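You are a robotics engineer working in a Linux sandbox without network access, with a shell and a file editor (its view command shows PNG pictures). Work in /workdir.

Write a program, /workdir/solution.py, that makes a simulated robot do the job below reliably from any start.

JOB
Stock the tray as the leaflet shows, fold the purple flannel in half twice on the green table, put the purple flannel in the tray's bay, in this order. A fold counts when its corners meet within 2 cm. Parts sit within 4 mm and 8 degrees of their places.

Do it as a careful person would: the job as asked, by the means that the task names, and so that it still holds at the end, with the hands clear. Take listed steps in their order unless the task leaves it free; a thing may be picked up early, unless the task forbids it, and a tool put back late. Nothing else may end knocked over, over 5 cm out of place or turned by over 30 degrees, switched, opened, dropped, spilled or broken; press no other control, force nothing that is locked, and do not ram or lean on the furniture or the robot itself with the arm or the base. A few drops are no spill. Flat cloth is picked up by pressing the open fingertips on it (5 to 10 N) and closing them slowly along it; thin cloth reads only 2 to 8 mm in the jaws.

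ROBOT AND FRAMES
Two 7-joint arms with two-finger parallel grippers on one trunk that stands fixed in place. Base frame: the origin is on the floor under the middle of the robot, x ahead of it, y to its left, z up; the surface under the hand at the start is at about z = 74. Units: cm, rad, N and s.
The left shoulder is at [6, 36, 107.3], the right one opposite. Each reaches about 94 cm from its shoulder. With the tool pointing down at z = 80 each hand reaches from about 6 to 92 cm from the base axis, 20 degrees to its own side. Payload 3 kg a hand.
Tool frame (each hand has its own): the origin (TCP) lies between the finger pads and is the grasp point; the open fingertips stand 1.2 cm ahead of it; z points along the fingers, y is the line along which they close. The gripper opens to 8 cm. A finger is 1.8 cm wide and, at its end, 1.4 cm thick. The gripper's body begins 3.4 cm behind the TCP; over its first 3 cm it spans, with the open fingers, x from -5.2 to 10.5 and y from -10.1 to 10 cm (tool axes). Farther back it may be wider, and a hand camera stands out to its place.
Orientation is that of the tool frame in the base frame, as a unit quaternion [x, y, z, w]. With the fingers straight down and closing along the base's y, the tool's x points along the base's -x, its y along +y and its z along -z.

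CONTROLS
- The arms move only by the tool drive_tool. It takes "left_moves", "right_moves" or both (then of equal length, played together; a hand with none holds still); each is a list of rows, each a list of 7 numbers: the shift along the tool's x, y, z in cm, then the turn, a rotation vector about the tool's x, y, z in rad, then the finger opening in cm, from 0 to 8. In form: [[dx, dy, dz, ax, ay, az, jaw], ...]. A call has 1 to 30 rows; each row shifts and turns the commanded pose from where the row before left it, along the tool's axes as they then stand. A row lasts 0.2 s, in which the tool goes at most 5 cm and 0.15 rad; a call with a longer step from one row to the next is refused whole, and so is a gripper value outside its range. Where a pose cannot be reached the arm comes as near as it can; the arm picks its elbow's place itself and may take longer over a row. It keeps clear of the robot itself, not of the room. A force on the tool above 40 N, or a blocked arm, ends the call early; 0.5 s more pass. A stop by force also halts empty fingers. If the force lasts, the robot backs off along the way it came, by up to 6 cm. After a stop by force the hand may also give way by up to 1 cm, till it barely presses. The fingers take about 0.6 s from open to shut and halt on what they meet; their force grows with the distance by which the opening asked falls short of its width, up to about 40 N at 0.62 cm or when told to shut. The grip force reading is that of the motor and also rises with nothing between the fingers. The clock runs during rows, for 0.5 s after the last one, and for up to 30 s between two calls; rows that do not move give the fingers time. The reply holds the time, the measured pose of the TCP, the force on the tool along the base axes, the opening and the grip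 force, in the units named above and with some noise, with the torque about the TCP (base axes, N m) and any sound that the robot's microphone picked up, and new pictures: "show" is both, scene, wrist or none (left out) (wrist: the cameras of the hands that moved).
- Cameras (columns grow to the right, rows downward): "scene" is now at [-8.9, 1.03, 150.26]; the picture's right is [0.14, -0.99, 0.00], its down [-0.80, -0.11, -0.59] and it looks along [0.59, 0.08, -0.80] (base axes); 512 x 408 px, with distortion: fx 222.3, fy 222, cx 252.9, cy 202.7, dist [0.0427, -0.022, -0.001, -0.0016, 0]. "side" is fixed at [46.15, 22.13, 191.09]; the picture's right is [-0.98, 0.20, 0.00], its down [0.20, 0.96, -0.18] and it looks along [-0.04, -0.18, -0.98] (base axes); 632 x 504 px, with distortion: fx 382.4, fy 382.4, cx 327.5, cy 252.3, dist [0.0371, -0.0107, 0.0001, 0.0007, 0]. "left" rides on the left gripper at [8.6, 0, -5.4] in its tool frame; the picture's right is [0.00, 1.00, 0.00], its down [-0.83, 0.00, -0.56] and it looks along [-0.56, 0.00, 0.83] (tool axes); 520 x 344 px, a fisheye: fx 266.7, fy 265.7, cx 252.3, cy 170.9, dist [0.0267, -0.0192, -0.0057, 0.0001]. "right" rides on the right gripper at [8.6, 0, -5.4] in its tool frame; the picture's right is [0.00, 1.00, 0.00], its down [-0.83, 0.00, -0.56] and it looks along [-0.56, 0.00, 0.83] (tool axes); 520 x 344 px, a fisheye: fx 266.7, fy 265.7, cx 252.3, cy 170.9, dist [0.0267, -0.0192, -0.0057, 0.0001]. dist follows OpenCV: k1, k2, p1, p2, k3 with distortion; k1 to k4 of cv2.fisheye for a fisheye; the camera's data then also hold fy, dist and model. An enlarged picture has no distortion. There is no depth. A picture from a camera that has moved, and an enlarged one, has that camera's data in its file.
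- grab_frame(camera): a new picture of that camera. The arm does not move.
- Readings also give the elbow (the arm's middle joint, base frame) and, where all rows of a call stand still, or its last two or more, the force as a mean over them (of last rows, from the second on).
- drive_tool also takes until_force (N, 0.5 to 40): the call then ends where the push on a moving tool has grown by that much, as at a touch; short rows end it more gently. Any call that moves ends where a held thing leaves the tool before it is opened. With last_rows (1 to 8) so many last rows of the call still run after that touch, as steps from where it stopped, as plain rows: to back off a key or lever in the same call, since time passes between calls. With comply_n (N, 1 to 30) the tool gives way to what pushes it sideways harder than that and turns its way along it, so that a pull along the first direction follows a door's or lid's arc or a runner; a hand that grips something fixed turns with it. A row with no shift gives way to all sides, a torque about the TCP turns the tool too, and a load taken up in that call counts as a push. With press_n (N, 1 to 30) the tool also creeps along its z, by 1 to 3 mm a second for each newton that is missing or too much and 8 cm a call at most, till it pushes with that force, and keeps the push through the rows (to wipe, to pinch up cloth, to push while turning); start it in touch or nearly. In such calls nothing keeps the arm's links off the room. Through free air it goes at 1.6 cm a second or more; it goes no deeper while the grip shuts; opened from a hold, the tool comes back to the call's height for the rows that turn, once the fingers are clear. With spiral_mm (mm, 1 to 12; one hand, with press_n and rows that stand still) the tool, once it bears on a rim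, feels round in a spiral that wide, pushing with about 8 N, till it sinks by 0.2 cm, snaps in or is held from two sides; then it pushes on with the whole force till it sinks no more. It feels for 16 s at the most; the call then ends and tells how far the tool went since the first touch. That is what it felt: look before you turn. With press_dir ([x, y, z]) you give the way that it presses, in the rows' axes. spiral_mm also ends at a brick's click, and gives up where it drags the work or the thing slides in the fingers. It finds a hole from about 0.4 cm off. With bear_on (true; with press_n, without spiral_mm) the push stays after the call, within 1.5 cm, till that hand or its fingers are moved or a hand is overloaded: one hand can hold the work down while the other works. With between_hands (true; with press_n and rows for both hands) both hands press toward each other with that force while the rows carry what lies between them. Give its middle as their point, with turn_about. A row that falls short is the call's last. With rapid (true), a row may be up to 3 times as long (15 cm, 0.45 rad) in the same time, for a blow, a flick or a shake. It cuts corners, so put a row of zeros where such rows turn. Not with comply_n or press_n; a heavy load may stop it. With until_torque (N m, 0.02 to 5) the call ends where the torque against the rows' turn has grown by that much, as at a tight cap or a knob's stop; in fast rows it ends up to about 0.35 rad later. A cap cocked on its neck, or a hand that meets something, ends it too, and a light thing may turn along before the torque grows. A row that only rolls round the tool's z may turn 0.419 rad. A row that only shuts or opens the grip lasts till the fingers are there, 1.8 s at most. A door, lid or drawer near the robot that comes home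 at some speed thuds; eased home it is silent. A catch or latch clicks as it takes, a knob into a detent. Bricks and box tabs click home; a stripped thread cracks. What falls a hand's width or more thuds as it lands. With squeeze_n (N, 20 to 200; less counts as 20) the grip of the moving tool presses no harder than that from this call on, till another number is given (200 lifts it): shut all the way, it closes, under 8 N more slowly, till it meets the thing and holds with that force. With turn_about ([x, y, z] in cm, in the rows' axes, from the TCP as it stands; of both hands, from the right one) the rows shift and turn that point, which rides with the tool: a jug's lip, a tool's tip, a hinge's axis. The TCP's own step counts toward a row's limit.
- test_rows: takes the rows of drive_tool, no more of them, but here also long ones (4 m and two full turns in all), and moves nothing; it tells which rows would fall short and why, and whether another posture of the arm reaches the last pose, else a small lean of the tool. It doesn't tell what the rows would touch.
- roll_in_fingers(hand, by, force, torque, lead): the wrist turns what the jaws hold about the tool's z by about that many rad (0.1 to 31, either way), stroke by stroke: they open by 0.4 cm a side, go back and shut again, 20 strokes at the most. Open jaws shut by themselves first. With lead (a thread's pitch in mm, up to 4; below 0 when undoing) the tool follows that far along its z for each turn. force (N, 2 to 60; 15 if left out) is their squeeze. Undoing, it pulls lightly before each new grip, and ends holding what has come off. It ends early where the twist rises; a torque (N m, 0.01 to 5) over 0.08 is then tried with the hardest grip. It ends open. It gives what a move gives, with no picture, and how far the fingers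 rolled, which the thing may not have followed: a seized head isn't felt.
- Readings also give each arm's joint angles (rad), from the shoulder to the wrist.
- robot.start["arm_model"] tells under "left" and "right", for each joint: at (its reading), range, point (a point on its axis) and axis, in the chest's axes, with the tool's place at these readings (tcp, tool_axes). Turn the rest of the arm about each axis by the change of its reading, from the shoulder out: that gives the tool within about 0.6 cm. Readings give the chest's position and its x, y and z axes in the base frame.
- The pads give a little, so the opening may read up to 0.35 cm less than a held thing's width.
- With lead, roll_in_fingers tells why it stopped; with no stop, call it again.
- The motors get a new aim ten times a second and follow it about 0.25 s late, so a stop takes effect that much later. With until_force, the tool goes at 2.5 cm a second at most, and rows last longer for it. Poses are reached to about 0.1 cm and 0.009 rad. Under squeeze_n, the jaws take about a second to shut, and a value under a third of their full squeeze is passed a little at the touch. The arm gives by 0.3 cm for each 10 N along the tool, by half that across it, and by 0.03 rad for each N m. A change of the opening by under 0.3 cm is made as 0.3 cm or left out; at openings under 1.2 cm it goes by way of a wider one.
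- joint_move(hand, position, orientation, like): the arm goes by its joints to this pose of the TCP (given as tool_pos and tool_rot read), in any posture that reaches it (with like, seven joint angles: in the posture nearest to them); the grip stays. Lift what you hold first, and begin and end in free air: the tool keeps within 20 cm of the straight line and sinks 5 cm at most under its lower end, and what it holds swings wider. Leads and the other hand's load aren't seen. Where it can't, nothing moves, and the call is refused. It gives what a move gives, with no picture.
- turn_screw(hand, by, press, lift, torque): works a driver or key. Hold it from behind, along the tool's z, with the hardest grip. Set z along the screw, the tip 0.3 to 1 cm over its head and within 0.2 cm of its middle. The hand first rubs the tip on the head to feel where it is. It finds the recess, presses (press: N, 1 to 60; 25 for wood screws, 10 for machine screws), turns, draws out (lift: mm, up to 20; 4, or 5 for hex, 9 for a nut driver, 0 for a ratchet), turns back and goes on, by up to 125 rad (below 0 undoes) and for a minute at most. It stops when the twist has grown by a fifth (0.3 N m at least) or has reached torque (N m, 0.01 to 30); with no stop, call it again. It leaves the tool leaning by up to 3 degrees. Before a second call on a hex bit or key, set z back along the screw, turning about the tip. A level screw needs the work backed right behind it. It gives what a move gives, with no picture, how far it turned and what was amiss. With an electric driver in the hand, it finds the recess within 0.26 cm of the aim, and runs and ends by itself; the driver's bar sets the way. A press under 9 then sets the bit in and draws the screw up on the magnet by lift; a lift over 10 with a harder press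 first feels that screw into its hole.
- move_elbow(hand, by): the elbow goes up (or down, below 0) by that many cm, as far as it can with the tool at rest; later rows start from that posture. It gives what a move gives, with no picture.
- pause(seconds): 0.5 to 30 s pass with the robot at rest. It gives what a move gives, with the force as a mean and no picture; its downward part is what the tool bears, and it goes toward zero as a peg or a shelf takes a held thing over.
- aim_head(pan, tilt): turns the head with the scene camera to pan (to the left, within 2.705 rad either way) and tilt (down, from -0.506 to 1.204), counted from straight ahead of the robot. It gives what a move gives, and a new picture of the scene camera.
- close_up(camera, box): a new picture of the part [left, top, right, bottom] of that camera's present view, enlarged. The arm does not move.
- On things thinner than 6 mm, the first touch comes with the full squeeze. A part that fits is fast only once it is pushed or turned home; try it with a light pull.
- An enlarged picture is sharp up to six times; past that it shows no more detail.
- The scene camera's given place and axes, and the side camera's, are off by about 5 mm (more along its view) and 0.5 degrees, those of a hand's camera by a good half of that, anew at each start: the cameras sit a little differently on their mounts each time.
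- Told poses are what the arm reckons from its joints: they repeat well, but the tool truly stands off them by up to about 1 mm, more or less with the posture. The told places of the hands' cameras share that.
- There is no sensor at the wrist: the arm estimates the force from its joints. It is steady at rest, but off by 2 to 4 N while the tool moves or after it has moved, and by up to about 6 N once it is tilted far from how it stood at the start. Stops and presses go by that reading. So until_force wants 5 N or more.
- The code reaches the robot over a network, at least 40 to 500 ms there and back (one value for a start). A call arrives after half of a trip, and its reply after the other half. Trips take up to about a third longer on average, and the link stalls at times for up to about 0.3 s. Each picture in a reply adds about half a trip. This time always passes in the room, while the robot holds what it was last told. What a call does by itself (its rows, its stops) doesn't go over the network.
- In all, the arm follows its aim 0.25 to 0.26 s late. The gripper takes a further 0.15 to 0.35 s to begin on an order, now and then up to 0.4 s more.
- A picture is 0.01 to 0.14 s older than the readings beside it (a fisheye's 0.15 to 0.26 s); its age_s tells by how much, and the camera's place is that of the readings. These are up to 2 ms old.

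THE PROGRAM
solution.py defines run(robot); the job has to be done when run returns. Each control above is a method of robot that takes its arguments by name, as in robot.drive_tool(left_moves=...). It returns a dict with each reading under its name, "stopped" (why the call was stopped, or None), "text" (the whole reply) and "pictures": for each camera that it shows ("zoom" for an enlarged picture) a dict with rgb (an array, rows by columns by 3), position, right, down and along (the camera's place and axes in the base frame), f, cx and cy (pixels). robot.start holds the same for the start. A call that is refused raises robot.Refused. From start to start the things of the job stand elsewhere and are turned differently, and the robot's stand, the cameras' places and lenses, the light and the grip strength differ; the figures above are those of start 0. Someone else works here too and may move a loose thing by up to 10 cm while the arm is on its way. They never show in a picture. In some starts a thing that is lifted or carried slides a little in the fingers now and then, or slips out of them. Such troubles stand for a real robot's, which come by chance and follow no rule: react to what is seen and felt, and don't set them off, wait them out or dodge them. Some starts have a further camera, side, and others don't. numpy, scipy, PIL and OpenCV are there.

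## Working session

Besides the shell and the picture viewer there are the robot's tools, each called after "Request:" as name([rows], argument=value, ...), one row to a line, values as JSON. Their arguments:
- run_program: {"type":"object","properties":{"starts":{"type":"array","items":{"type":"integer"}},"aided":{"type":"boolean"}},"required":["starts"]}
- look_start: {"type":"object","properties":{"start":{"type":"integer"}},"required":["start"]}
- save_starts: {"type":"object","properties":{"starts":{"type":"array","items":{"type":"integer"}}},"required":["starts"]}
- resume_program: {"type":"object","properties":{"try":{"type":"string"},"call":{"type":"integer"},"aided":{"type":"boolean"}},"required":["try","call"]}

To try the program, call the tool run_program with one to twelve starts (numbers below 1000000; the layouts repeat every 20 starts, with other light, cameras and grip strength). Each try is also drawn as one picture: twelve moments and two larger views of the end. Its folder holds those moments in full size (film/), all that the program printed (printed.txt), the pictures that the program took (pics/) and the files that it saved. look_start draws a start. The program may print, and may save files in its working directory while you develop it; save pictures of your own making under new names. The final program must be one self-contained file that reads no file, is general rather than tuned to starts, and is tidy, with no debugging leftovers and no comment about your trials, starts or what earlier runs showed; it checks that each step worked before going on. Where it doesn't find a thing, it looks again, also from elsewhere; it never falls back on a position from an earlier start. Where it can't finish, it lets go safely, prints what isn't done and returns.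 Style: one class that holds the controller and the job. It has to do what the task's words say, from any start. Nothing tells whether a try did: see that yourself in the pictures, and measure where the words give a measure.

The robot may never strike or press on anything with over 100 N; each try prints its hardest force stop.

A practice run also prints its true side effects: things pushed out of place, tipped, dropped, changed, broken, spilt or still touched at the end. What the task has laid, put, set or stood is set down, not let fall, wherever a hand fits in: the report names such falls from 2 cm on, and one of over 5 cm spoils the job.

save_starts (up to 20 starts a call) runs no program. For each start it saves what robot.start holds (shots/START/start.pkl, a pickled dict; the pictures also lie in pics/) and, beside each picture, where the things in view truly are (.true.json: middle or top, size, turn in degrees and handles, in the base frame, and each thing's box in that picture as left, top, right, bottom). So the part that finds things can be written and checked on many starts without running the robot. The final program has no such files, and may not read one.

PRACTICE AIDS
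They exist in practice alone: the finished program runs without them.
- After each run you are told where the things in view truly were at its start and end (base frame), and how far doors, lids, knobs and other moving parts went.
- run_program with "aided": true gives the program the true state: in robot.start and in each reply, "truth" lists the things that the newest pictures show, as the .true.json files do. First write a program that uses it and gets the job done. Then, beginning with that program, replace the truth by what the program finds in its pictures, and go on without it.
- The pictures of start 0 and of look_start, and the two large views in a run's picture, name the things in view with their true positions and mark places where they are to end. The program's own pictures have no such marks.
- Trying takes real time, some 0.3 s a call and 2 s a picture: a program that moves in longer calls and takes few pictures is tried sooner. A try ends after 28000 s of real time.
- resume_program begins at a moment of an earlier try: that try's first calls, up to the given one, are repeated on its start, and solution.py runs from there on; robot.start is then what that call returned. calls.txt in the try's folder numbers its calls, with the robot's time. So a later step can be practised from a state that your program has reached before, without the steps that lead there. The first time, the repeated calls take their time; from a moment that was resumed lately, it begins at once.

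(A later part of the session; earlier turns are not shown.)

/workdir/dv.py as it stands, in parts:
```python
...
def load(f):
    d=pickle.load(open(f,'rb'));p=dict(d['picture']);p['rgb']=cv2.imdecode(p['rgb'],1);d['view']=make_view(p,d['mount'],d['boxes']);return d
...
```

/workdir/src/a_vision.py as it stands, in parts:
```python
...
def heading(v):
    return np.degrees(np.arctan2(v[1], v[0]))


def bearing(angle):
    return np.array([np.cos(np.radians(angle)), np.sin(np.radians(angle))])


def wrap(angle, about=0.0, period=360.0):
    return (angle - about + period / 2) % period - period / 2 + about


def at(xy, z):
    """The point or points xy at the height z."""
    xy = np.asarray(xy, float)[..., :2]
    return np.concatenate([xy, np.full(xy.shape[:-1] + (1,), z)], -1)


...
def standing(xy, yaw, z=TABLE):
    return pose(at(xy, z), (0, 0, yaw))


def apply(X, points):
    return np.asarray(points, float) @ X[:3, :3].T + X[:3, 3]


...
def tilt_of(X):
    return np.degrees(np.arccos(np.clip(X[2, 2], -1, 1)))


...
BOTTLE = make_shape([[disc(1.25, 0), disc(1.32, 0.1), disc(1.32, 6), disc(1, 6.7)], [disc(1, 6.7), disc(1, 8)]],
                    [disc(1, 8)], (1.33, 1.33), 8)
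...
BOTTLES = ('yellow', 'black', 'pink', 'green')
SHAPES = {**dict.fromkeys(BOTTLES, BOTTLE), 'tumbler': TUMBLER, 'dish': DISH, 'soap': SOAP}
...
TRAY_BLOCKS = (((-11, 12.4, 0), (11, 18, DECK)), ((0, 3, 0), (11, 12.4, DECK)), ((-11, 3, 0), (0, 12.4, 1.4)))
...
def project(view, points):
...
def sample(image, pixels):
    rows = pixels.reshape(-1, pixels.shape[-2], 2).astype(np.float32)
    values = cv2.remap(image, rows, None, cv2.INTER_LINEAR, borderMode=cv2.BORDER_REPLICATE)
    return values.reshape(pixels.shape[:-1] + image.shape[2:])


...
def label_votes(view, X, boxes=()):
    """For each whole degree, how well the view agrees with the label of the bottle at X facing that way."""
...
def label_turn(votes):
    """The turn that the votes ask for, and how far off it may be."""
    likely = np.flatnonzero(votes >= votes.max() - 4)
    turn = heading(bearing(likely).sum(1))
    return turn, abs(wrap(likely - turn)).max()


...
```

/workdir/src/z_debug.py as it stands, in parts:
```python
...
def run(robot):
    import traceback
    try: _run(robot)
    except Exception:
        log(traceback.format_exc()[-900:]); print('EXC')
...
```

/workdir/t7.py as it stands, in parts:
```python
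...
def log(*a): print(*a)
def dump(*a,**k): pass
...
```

```bash
cd /workdir; for s in 38 39 44; do echo == $s; grep -B4 -A14 "left the tool" runs/024_start$s/log.txt | grep -v tray | cut -c1-100 | head -n 20; done; echo == 45; awk '/^green t/{n++} n>=1{print} /^dish t/{exit}' runs/024_start45/log.txt | grep -v "tray\|plan cost" | cut -c1-100 | head -n 30
```

```text
== 38
  plan cost 1.9 pitch 0 yaw -107 place yaw 30
  sight green 0.79 E[ 0.01 -0.08  0.  ] y3 t0/0
  held 0.69 0.80 0.80 dev [ 0.04  0.09 -0.17][-0.  0.  1.] E[ 0.   -0.06  0.15] y2 t0/0
  grip 2.6 40.9
  STOP stopped in row 5 (left hand): the held thing left the tool; the commanded pose is now the mea
  LOST 0.0
  sight green 0.87 E[ 0.   -0.07 -0.07] y0 t90/90
  check [21.93 -9.97  0.73] turn 170.3
green t 264.2
  no plan
  sight green 0.90 E[ 0.06 -0.07 -0.07] y1 t90/90
  no plan
  sight green 0.88 E[ 0.07 -0.07 -0.07] y1 t90/90
  no plan
  sight green 0.89 E[ 0.05 -0.09 -0.07] y1 t90/90
  no plan
  sight green 0.89 E[ 0.03 -0.06 -0.07] y1 t90/90
  no plan
  sight green 0.86 E[ 0.07 -0.05 -0.07] y1 t90/90
== 39
  sight soap 0.95 E[-0.05 -0.03  0.  ] y-1 t0/0
  check [0.03 0.05 0.  ] turn 4.8
EXP 2.7 False [0.1 0.  0.7] 5.0 0
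  regrip 5.52
  STOP stopped in row 8 (left hand): the held thing left the tool; the commanded pose is now the mea
soap t 268.6
  plan cost 3.1 pitch 0 yaw 0 place yaw 0
  sight soap 0.59 E[-0.02  0.66  0.  ] y-3 t0/0
  plan cost 7.8 pitch 0 yaw -0 place yaw 0
  sight soap 0.84 E[0.06 0.01 0.  ] y0 t0/0
  plan cost 1.2 pitch 0 yaw -87 spot
  sight soap 0.70 E[-0.04 -0.22  0.  ] y-2 t0/0
  held 0.60 0.50 0.72 dev [-0.76 -0.03  0.23][-0. 13.  0.] E[-0.04 -0.83 -0.26] y-2 t13/0
  grip 5.58 39.8
  held 0.66 0.76 0.77 dev [-0.08 -0.05  0.09][ 0.  3. -0.] E[ 0.25 -0.17 -0.13] y-2 t3/0
  down (0, 0) above 0.00 [2.3, -0.3, 2.3]
  sight soap 0.73 E[ 0.11 -0.11  0.  ] y0 t0/0
  check [  4.89 -15.27  -0.5 ] turn 61.7
EXP 2.2 True [  4.9 -15.2   0.2] 61.0 0
== 44
  plan cost 1.8 pitch 0 yaw -95 place yaw 30
  sight green 0.78 E[-0.03 -0.03  0.  ] y2 t0/0
  held 0.69 0.78 0.54 dev [ 0.07 -0.01 -0.11][-0.  1.  1.] E[-0.01 -0.04  0.08] y1 t1/0
  grip 2.62 22.9
  STOP stopped in row 13 (left hand): the held thing left the tool; the commanded pose is now the me
  LOST 0.0
  sight green 0.77 E[-0.05  0.02  0.  ] y12 t0/0
  check [ 9.51 23.52  0.  ] turn -56.1
green t 141.1
  plan cost 1.3 pitch 0 yaw -26 place yaw 30
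  sight green 0.76 E[-0.02  0.03  0.  ] y2 t0/0
  held 0.68 0.82 0.77 dev [-0.05  0.05 -0.14][-0.  1.  0.] E[0.05 0.06 0.16] y2 t1/0
  grip 2.62 22.8
  held 0.69 0.78 0.50 dev [ 0.06  0.06 -0.24][ 0. -0.  3.] E[-0.22 -0.08  0.22] y-0 t1/1
  down (0, 0) above 1.60 [-1.6, 0.5, 0.1]
  down (-0.13, 0) above 1.66 [-1.6, -0.1, -0.4]
  down (0.13, 0) above 0.27 [-1.9, -0.6, 0.0]
== 45
green t 210.4
  sight green 0.81 E[-0.09  0.06  0.  ] y42 t0/0
  sight green 0.76 E[-0.08  0.07  0.  ] y45 t0/0
  sight green 0.80 E[-0.11  0.07  0.  ] y-0 t0/0
  sight green 0.77 E[-0.06  0.07  0.  ] y1 t0/0
  held 0.42 0.32 0.15 dev [0.16 0.07 0.09][ 0. -1. -1.] E[-0.14  0.12 -0.04] y2 t1/0
green t 235.7
  sight green 0.77 E[-0.04  0.05  0.  ] y1 t0/0
  sight green 0.76 E[-0.06  0.07  0.  ] y0 t0/0
  held 0.48 0.45 0.46 dev [ 0.13  0.07 -0.04][ 0. -1.  0.] E[-0.13  0.12 -0.01] y0 t1/0
  grip 2.62 22.2
  held 0.81 0.68 0.65 dev [-0.02  0.06  0.05][ 0. -1. -2.] E[ 0.09  0.07 -0.07] y3 t1/0
  down (0, 0) above -0.09 [-0.6, 0.1, -0.1]
  sight green 0.78 E[-0.09  0.1   0.  ] y49 t0/0
  check [ 8.25 22.22  0.  ] turn 165.5
dish t 258.2
```

```bash
cd /workdir; awk '/^green t/{n++} n>=1{print} /^dish t/{exit}' runs/024_start43/log.txt | grep -v "tray" | cut -c1-100 | head -n 24; grep -h -B1 "check" runs/024*/log.txt | grep -A1 "sight \(green\|black\|pink\|yellow\)" | grep -v "^--" | paste - - | awk '{print}' | grep -v "\[ *-\?[1-9][0-9]*\.[0-9]* .*turn\|22\.[0-9]* .*turn" | sed 's/.*\] y\(-\?[0-9]*\) .*turn/\1/' | tr '\n' ';'; python3 - <<'E'
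import subprocess,cv2,numpy as np
o=[]
for r,p in (('runs/024_start49','sight (black.*y-26|green.*y25)'),('runs/023_start37','sight soap.*155')):
    subprocess.run(['python3','dv.py',r,p,'2']);o.append(cv2.imread('v/a.png'))
cv2.imwrite('v/a.png',np.vstack(o))
E
```

```text
green t 187.8
  plan cost 1.2 pitch 22 yaw -88 spot
  sight green 0.72 E[ 0.03 -0.2   0.  ] y12 t0/0
  plan cost 3.5 pitch 0 yaw -88 place yaw 0
  sight green 0.79 E[ 0.03 -0.13  0.  ] y12 t0/0
  held 0.70 0.84 0.84 dev [ 0.24 -0.   -0.28][-0. -1. -1.] E[0.03 0.09 0.28] y13 t1/0
  grip 2.6 33.8
  held 0.69 0.78 0.61 dev [ 0.14  0.02 -0.11][-0. -0.  0.] E[-0.04  0.03  0.16] y12 t1/1
  down (0, 0) above 0.12 [2.0, 1.0, 1.3]
  sight green 0.87 E[-0.   -0.03  0.  ] y10 t0/0
  check [-0.01  0.03  0.  ] turn -2.0
dish t 214.7
-2 -2.2;-2 -0.9;1 1.1;3 3.3;1 0.5;3 1.6;4 3.5;2 1.4;3 3.1;3 1.2;-2 -1.2;-27 -24.1;-3 -3.3;-2 2.2;3 3.2;2 2.1;-1 -0.8;-1 0.8;4 3.2;-2 -2.2;2 2.7;10 -2.0;-1 0.7;-2 0.5;-5 -3.8;4 4.6;3 2.8;-0 0.4;-1 -1.5;5 3.6;-3 -3.0;23 20.8;4 4.2;4 3.5;-1 -1.9;-2 0.5;-0 0.6;-3 -2.0;-0 -0.5;22 22.7;-26 -24.7;-4 -3.9;25 24.8;d032.pkl   sight black 0.83 E[-0.01 -0.11  0.  ] y-26 t0/0
d045.pkl   sight green 0.83 E[0.   0.06 0.  ] y25 t0/0
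d022.pkl   sight soap 0.83 E[ 0.5  -0.51 -1.3 ] y2 t0/155
d023.pkl   sight soap 0.67 E[-0.78  0.58 -1.3 ] y-6 t0/155
```

View /workdir/v/a.png

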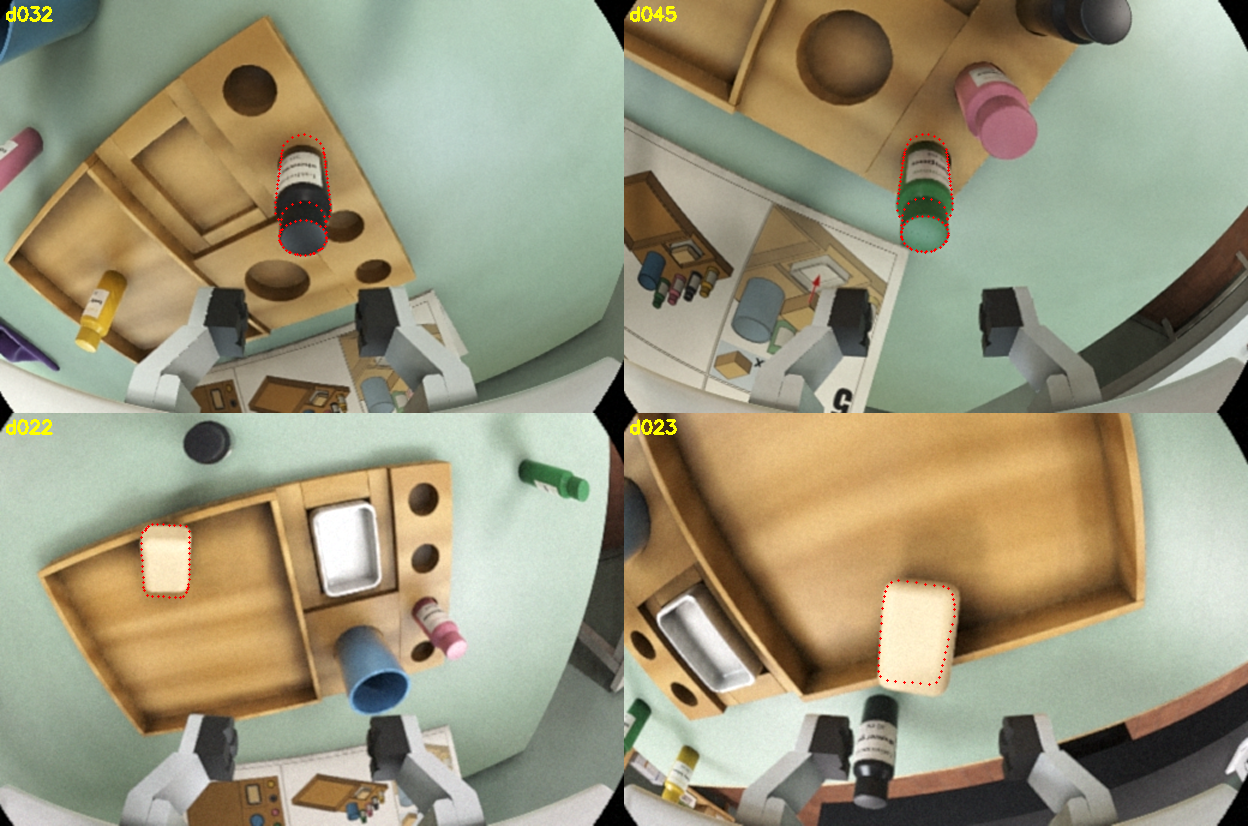

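```bash
cd /workdir; cat t7.py | head -n 14; cat > t12.py <<'E'
from dv import *
np.set_printoptions(precision=2,suppress=True,linewidth=200)
NM={b:'little %s bottle'%b for b in BOTTLES}
def items():
    for run in sorted(glob.glob('runs/02[134]_*')):
        L=open(run+'/log.txt','rb').read()
        for f in sorted(glob.glob(run+'/d*.pkl')):
            d=pickle.load(open(f,'rb'))
            if d['name'] in BOTTLES and d['X'] is not None:
                line=L[:d['line']].decode().splitlines()[-1]
                t=d['truth'].get(NM[d['name']])
                if 'sight' in line and t and t['tilt']<3 and tilt_of(d['X'])<5: yield f,t
if __name__=='__main__':
    R=[]
    for f,t in items():
        d=load(f);v=d['view'];X=standing(d['X'][:2,3],t['yaw']-90,d['X'][2,3])
        boxes=[(Y,SHAPES[n].low,SHAPES[n].high) for n,Y in d['parts'].items() if n!=d['name']]+[(d['tray'],*b) for b in TRAY_BLOCKS]
        turn,doubt=label_turn(label_votes(v,X,boxes));e=apply(inv(X),v.eye)
        R.append((f,d['name'],turn,doubt,heading(e),norm(e[:2]),e[2],X[2,3]))
    pickle.dump(R,open('lab.pkl','wb'))
    A=np.array([r[2:] for r in R]);print(len(A))
    for lo,hi in ((0,3),(3,6),(6,12),(12,30),(30,200)):
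        m=(A[:,1]>=lo)&(A[:,1]<hi);print(lo,hi,m.sum(),'err pct',np.percentile(abs(A[m,0]),(50,90,100)) if m.any() else '', 'mean',A[m,0].mean())
    for r in R:
        if abs(r[2])>r[3]+5: print(r[0][5:],r[1],np.array(r[2:]).round(1))
E
python3 t12.py
```

```text
import sys,glob,pickle,re,os
os.makedirs('/tmp/w',exist_ok=True);S=open('solution.py').read();os.chdir('/tmp/w');exec(S);os.chdir('/workdir')
def log(*a): print(*a)
def dump(*a,**k): pass
def dumps(run,pat):
    L=open(run+'/log.txt','rb').read()
    for f in sorted(glob.glob(run+'/d*.pkl')):
        d=pickle.load(open(f,'rb'));line=L[:d['line']].decode().splitlines()[-1]
        if re.search(pat,line):
            p=dict(d['picture']);p['rgb']=cv2.imdecode(p['rgb'],1);d['view']=make_view(p,d['mount'],d['boxes']);TRUTH.update(d['truth'])
            j=WelcomeTrayJob.__new__(WelcomeTrayJob);j.tray=d['tray'];j.parts=d['parts'];j.votes={};j.stocked=set();j.order=list(BOTTLES);d['job']=j
            yield f,line,d
if __name__=='__main__':
  for k in (29,31,32):
297
0 3 87 err pct [ 4.   7.5 10. ] mean 0.16666666666666288
3 6 77 err pct [  8.   12.  114.5] mean -0.41558441558441955
6 12 7 err pct [14.  15.6 16.5] mean 8.071428571428571
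12 30 71 err pct [25.  41.  70.5] mean 10.40845070422535
30 200 55 err pct [ 37.    98.66 165.5 ] mean 8.540346412567906
021_start29/d002.pkl yellow [-114.5    3.5   -5.2   19.4   25.5   75.4]
021_start29/d005.pkl yellow [-21.5  14.5 -24.    9.   18.3  74. ]
021_start29/d012.pkl black [-26.5  17.5 -30.4   9.   18.4  74. ]
021_start29/d017.pkl black [-27.   19.  -33.1   8.8  18.4  74.6]
021_start29/d025.pkl green [11.5  3.5 30.1  8.9 18.2 74. ]
021_start29/d030.pkl green [11.   5.  32.6  9.1 18.2 74.6]
021_start29/d031.pkl black [165.5  62.5 -14.6   3.3  26.9  76.2]
021_start29/d033.pkl black [10.5  3.5 37.4  9.  18.4 74.6]
021_start29/d038.pkl black [27.  18.  33.   9.1 18.1 74.6]
021_start29/d039.pkl black [27.5 19.5 35.7  9.  18.2 74.6]
021_start29/d040.pkl black [28.5 18.5 33.7  8.9 18.4 74.6]
021_start29/d041.pkl black [13.   5.  36.7  9.  18.2 74.6]
021_start29/d042.pkl black [29.  17.  33.2  9.  18.3 74.6]
021_start29/d047.pkl black [26.5 17.5 32.1  9.1 18.1 74.6]
021_start29/d049.pkl black [28.  16.  31.   9.  18.3 74.6]
021_start29/d054.pkl black [11.   4.  34.6  9.2 18.2 74.6]
021_start31/d032.pkl green [ -7.    2.  -32.3   8.9  18.3  74.6]
021_start31/d033.pkl black [ -9.    3.  -32.3   8.6  18.5  74.6]
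021_start31/d038.pkl black [-22.5  13.5 -22.8   8.7  18.5  74.6]
021_start31/d040.pkl black [22.5 13.5 22.6  8.8 18.5 74.6]
021_start32/d009.pkl black [13.5  4.5 32.8  8.5 18.3 74. ]
021_start32/d025.pkl green [11.5  4.5 32.3  8.5 18.2 74. ]
021_start32/d030.pkl green [ 8.5  2.5 34.3  8.6 18.2 74.6]
023_start37/d001.pkl pink [10.   4.  26.   9.  18.2 74. ]
024_start38/d011.pkl yellow [-21.5  13.5 -21.4   8.7  18.4  74.6]
024_start38/d020.pkl yellow [ -8.5   2.5 -35.9   8.5  18.4  74.6]
024_start38/d021.pkl black [-70.   30.  -73.1   3.3  20.8  74. ]
024_start38/d022.pkl black [-70.5  29.5 -71.5   3.2  20.7  74. ]
024_start38/d023.pkl black [-69.5  29.5 -71.3   3.3  20.7  74. ]
024_start38/d024.pkl black [-71.   31.  -72.9   3.1  20.7  74. ]
024_start38/d025.pkl black [-69.   31.  -72.    3.2  20.7  74. ]
024_start38/d028.pkl black [-65.5  41.5 -74.7   2.8  20.8  74. ]
024_start38/d035.pkl black [ -7.5   2.5 -42.1   8.6  18.5  74.6]
024_start38/d044.pkl green [12.   4.  29.1  8.9 18.4 74. ]
024_start39/d010.pkl black [24.  16.  28.1  8.8 18.8 74. ]
024_start39/d015.pkl black [12.   4.  30.6  8.9 18.9 74.6]
024_start40/d002.pkl yellow [ 9.5  3.5 40.4  8.5 18.9 74. ]
024_start40/d007.pkl yellow [10.   3.  33.7  8.5 18.8 74.6]
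024_start40/d017.pkl black [ 9.5  3.5 44.5  8.5 18.8 74.6]
024_start40/d034.pkl green [11.   3.  38.8  8.6 18.7 74. ]
024_start40/d039.pkl green [ 9.   3.  44.   8.6 18.7 74.6]
024_start41/d002.pkl yellow [ -7.5   2.5 -42.5   8.2  17.8  74. ]
024_start41/d007.pkl yellow [ -7.5   2.5 -42.1   8.2  17.9  74.6]
024_start41/d010.pkl black [-12.5   4.5 -30.3   8.3  17.7  74. ]
024_start41/d015.pkl black [-27.   20.  -34.5   7.8  18.   74.6]
024_start41/d029.pkl green [ -8.5   3.5 -33.2   8.   17.6  74.6]
024_start42/d009.pkl black [22.  14.  24.1  9.  18.2 74. ]
024_start42/d029.pkl green [ -8.    3.  -31.9   9.   18.2  74.6]
024_start43/d012.pkl yellow [ 9.   2.  39.   8.  17.6 74.6]
024_start43/d013.pkl black [-37.5  32.5 -38.4   2.8  19.7  74. ]
024_start43/d014.pkl black [-39.   32.  -40.1   2.9  19.7  74. ]
024_start43/d015.pkl black [-42.5  31.5 -42.9   2.9  19.8  74. ]
024_start43/d016.pkl black [-43.5  31.5 -44.6   2.9  19.8  74. ]
024_start43/d017.pkl black [-42.5  30.5 -43.3   3.   19.7  74. ]
024_start43/d020.pkl black [-39.5  34.5 -43.4   2.9  19.8  74.6]
024_start43/d022.pkl black [ -9.5   3.5 -31.7   8.2  17.6  74.6]
024_start43/d027.pkl black [ -8.    3.  -33.3   7.9  17.8  74.6]
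024_start44/d001.pkl yellow [ -7.5   2.5 -64.1   8.8  19.   74. ]
024_start44/d002.pkl yellow [-14.5   5.5 -42.    8.7  19.   74. ]
024_start44/d010.pkl black [-11.5   4.5 -39.1   9.   19.   74. ]
024_start44/d015.pkl black [-14.5   8.5 -42.5   9.   18.9  74.6]
024_start44/d024.pkl green [10.   3.  31.2  8.9 18.9 74. ]
024_start44/d032.pkl green [13.5  4.5 33.2  8.8 19.  74.6]
024_start45/d003.pkl yellow [27.  16.  92.3  3.  20.5 74. ]
024_start45/d014.pkl black [39.  22.  43.3  5.3 29.4 74. ]
024_start45/d015.pkl black [37.5 24.5 42.9  5.2 29.3 74. ]
024_start45/d016.pkl black [37.  25.  42.9  5.2 29.4 74. ]
024_start45/d017.pkl black [39.  22.  42.   5.2 29.4 74. ]
024_start45/d018.pkl black [38.  23.  42.   5.2 29.4 74. ]
024_start45/d019.pkl black [37.5 23.5 42.7  5.3 29.4 74. ]
024_start45/d020.pkl black [37.5 23.5 42.7  5.3 29.4 74. ]
024_start45/d021.pkl black [37.5 24.5 42.6  5.2 29.3 74. ]
024_start45/d022.pkl black [38.  23.  42.5  5.2 29.3 74. ]
024_start45/d023.pkl black [35.  24.  42.4  5.3 29.4 74. ]
024_start45/d024.pkl black [43.  20.  43.6  5.2 29.3 74. ]
024_start45/d025.pkl black [36.5 23.5 42.2  5.2 29.3 74. ]
024_start45/d026.pkl black [38.  23.  43.1  5.3 29.4 74. ]
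024_start45/d027.pkl black [42.  20.  43.1  5.2 29.4 74. ]
024_start45/d028.pkl black [41.  21.  43.   5.2 29.3 74. ]
024_start45/d029.pkl black [42.5 20.5 43.1  5.2 29.4 74. ]
024_start45/d030.pkl pink [134.   66.  -46.    2.9  20.4  74. ]
024_start45/d033.pkl pink [ 15.    8.  -40.3   3.   20.5  74. ]
024_start45/d034.pkl pink [133.5  65.5 -46.4   3.   20.4  74. ]
024_start45/d037.pkl pink [135.5  67.5 -43.8   2.8  20.4  74.6]
024_start46/d010.pkl black [29.  16.  31.8  8.7 18.4 74. ]
024_start46/d015.pkl black [13.   4.  33.7  8.9 18.3 74.6]
024_start46/d026.pkl green [21.5 13.5 21.6  8.8 18.3 74. ]
024_start46/d031.pkl green [23.  14.  22.7  8.5 18.4 74.6]
024_start47/d008.pkl yellow [11.   3.  31.8  8.  18.4 74.6]
024_start47/d015.pkl black [11.   4.  32.6  8.2 18.3 74.6]
024_start47/d023.pkl green [ -68.5   26.5 -130.7    2.9   20.4   74. ]
024_start47/d024.pkl green [-104.2   93.8 -126.8    2.9   20.4   74. ]
024_start47/d025.pkl green [ -67.    22.  -125.8    2.9   20.5   74. ]
024_start47/d028.pkl green [-119.7   57.3 -121.2    2.5   20.5   74.6]
024_start47/d031.pkl green [-10.    3.  -29.    8.4  18.3  74.6]
024_start47/d036.pkl green [ -9.5   3.5 -31.3   8.4  18.3  74.6]
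024_start48/d002.pkl yellow [ -8.    3.  -40.    8.8  18.6  74. ]
024_start48/d013.pkl black [-28.   16.  -30.9   8.8  18.6  74.6]
024_start48/d018.pkl black [-10.5   3.5 -33.5   8.8  18.4  74.6]
024_start48/d027.pkl green [19.  13.  19.1  8.8 18.6 74. ]
024_start48/d032.pkl green [22.5 13.5 22.5  8.9 18.6 74.6]
024_start49/d002.pkl yellow [-11.    4.  -28.2   8.5  18.4  74. ]
024_start49/d021.pkl yellow [ -8.    3.  -30.4   8.7  18.3  74.6]
024_start49/d023.pkl black [-10.    2.  -29.6   8.5  18.5  74. ]
024_start49/d032.pkl black [-26.5  18.5 -32.6   9.1  18.1  74.6]
024_start49/d040.pkl green [ 9.5  2.5 30.6  8.4 18.4 74. ]
024_start49/d045.pkl green [25.  18.  32.1  8.7 18.3 74.6]
```

```bash
cd /workdir; cat > t13.py <<'E'
from t12 import *
F=['024_start49/d032','024_start49/d045','024_start46/d026','024_start45/d030','024_start44/d002','024_start38/d021','024_start47/d024','024_start43/d041','024_start40/d034','024_start49/d033']
out=[]
for f in F+['H']*6:
    if f=='H':
        d=load(H.pop())
    else: d=load('runs/'+f+'.pkl')
    if d['name'] not in BOTTLES: continue
    t=d['truth'][NM[d['name']]];v=d['view'];X=standing(apply(d['X'],BOTTLE.middle)[:2],t['yaw']-90,t['centre'][2]-4);e=apply(inv(X),v.eye)
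    A=np.arange(-180,180,.5);P=apply(X,np.stack([at(1.34*bearing(A).T,z) for z in np.arange(6.5,1.5,-.04)]))
    im=sample(v.rgb,project(v,P)).copy();im[:,abs(wrap(A-heading(e)))>85]=0
    for a in (-73,73): im[-12:,int((a+180)*2)]=(255,0,0);im[:12,int((a+180)*2)]=(255,0,0)
    im[-6:,int((heading(e)+180)*2)-1:int((heading(e)+180)*2)+2]=(0,255,255);out.append(im)
    if 'H' not in globals():
        H=[]
        for run in ('runs/024_start40','runs/024_start46'):
            L=open(run+'/log.txt','rb').read()
            H+=[g for g in sorted(glob.glob(run+'/d*.pkl'))[:26] if 'held' in L[:pickle.load(open(g,'rb'))['line']].decode().splitlines()[-1]][1::2]
out=out[:len(out)//2*2]
cv2.imwrite('v/a.png',np.vstack([np.hstack(out[i:i+2]) for i in range(0,len(out),2)])[...,::-1])
E
python3 t13.py
```

```text
(no output)
```

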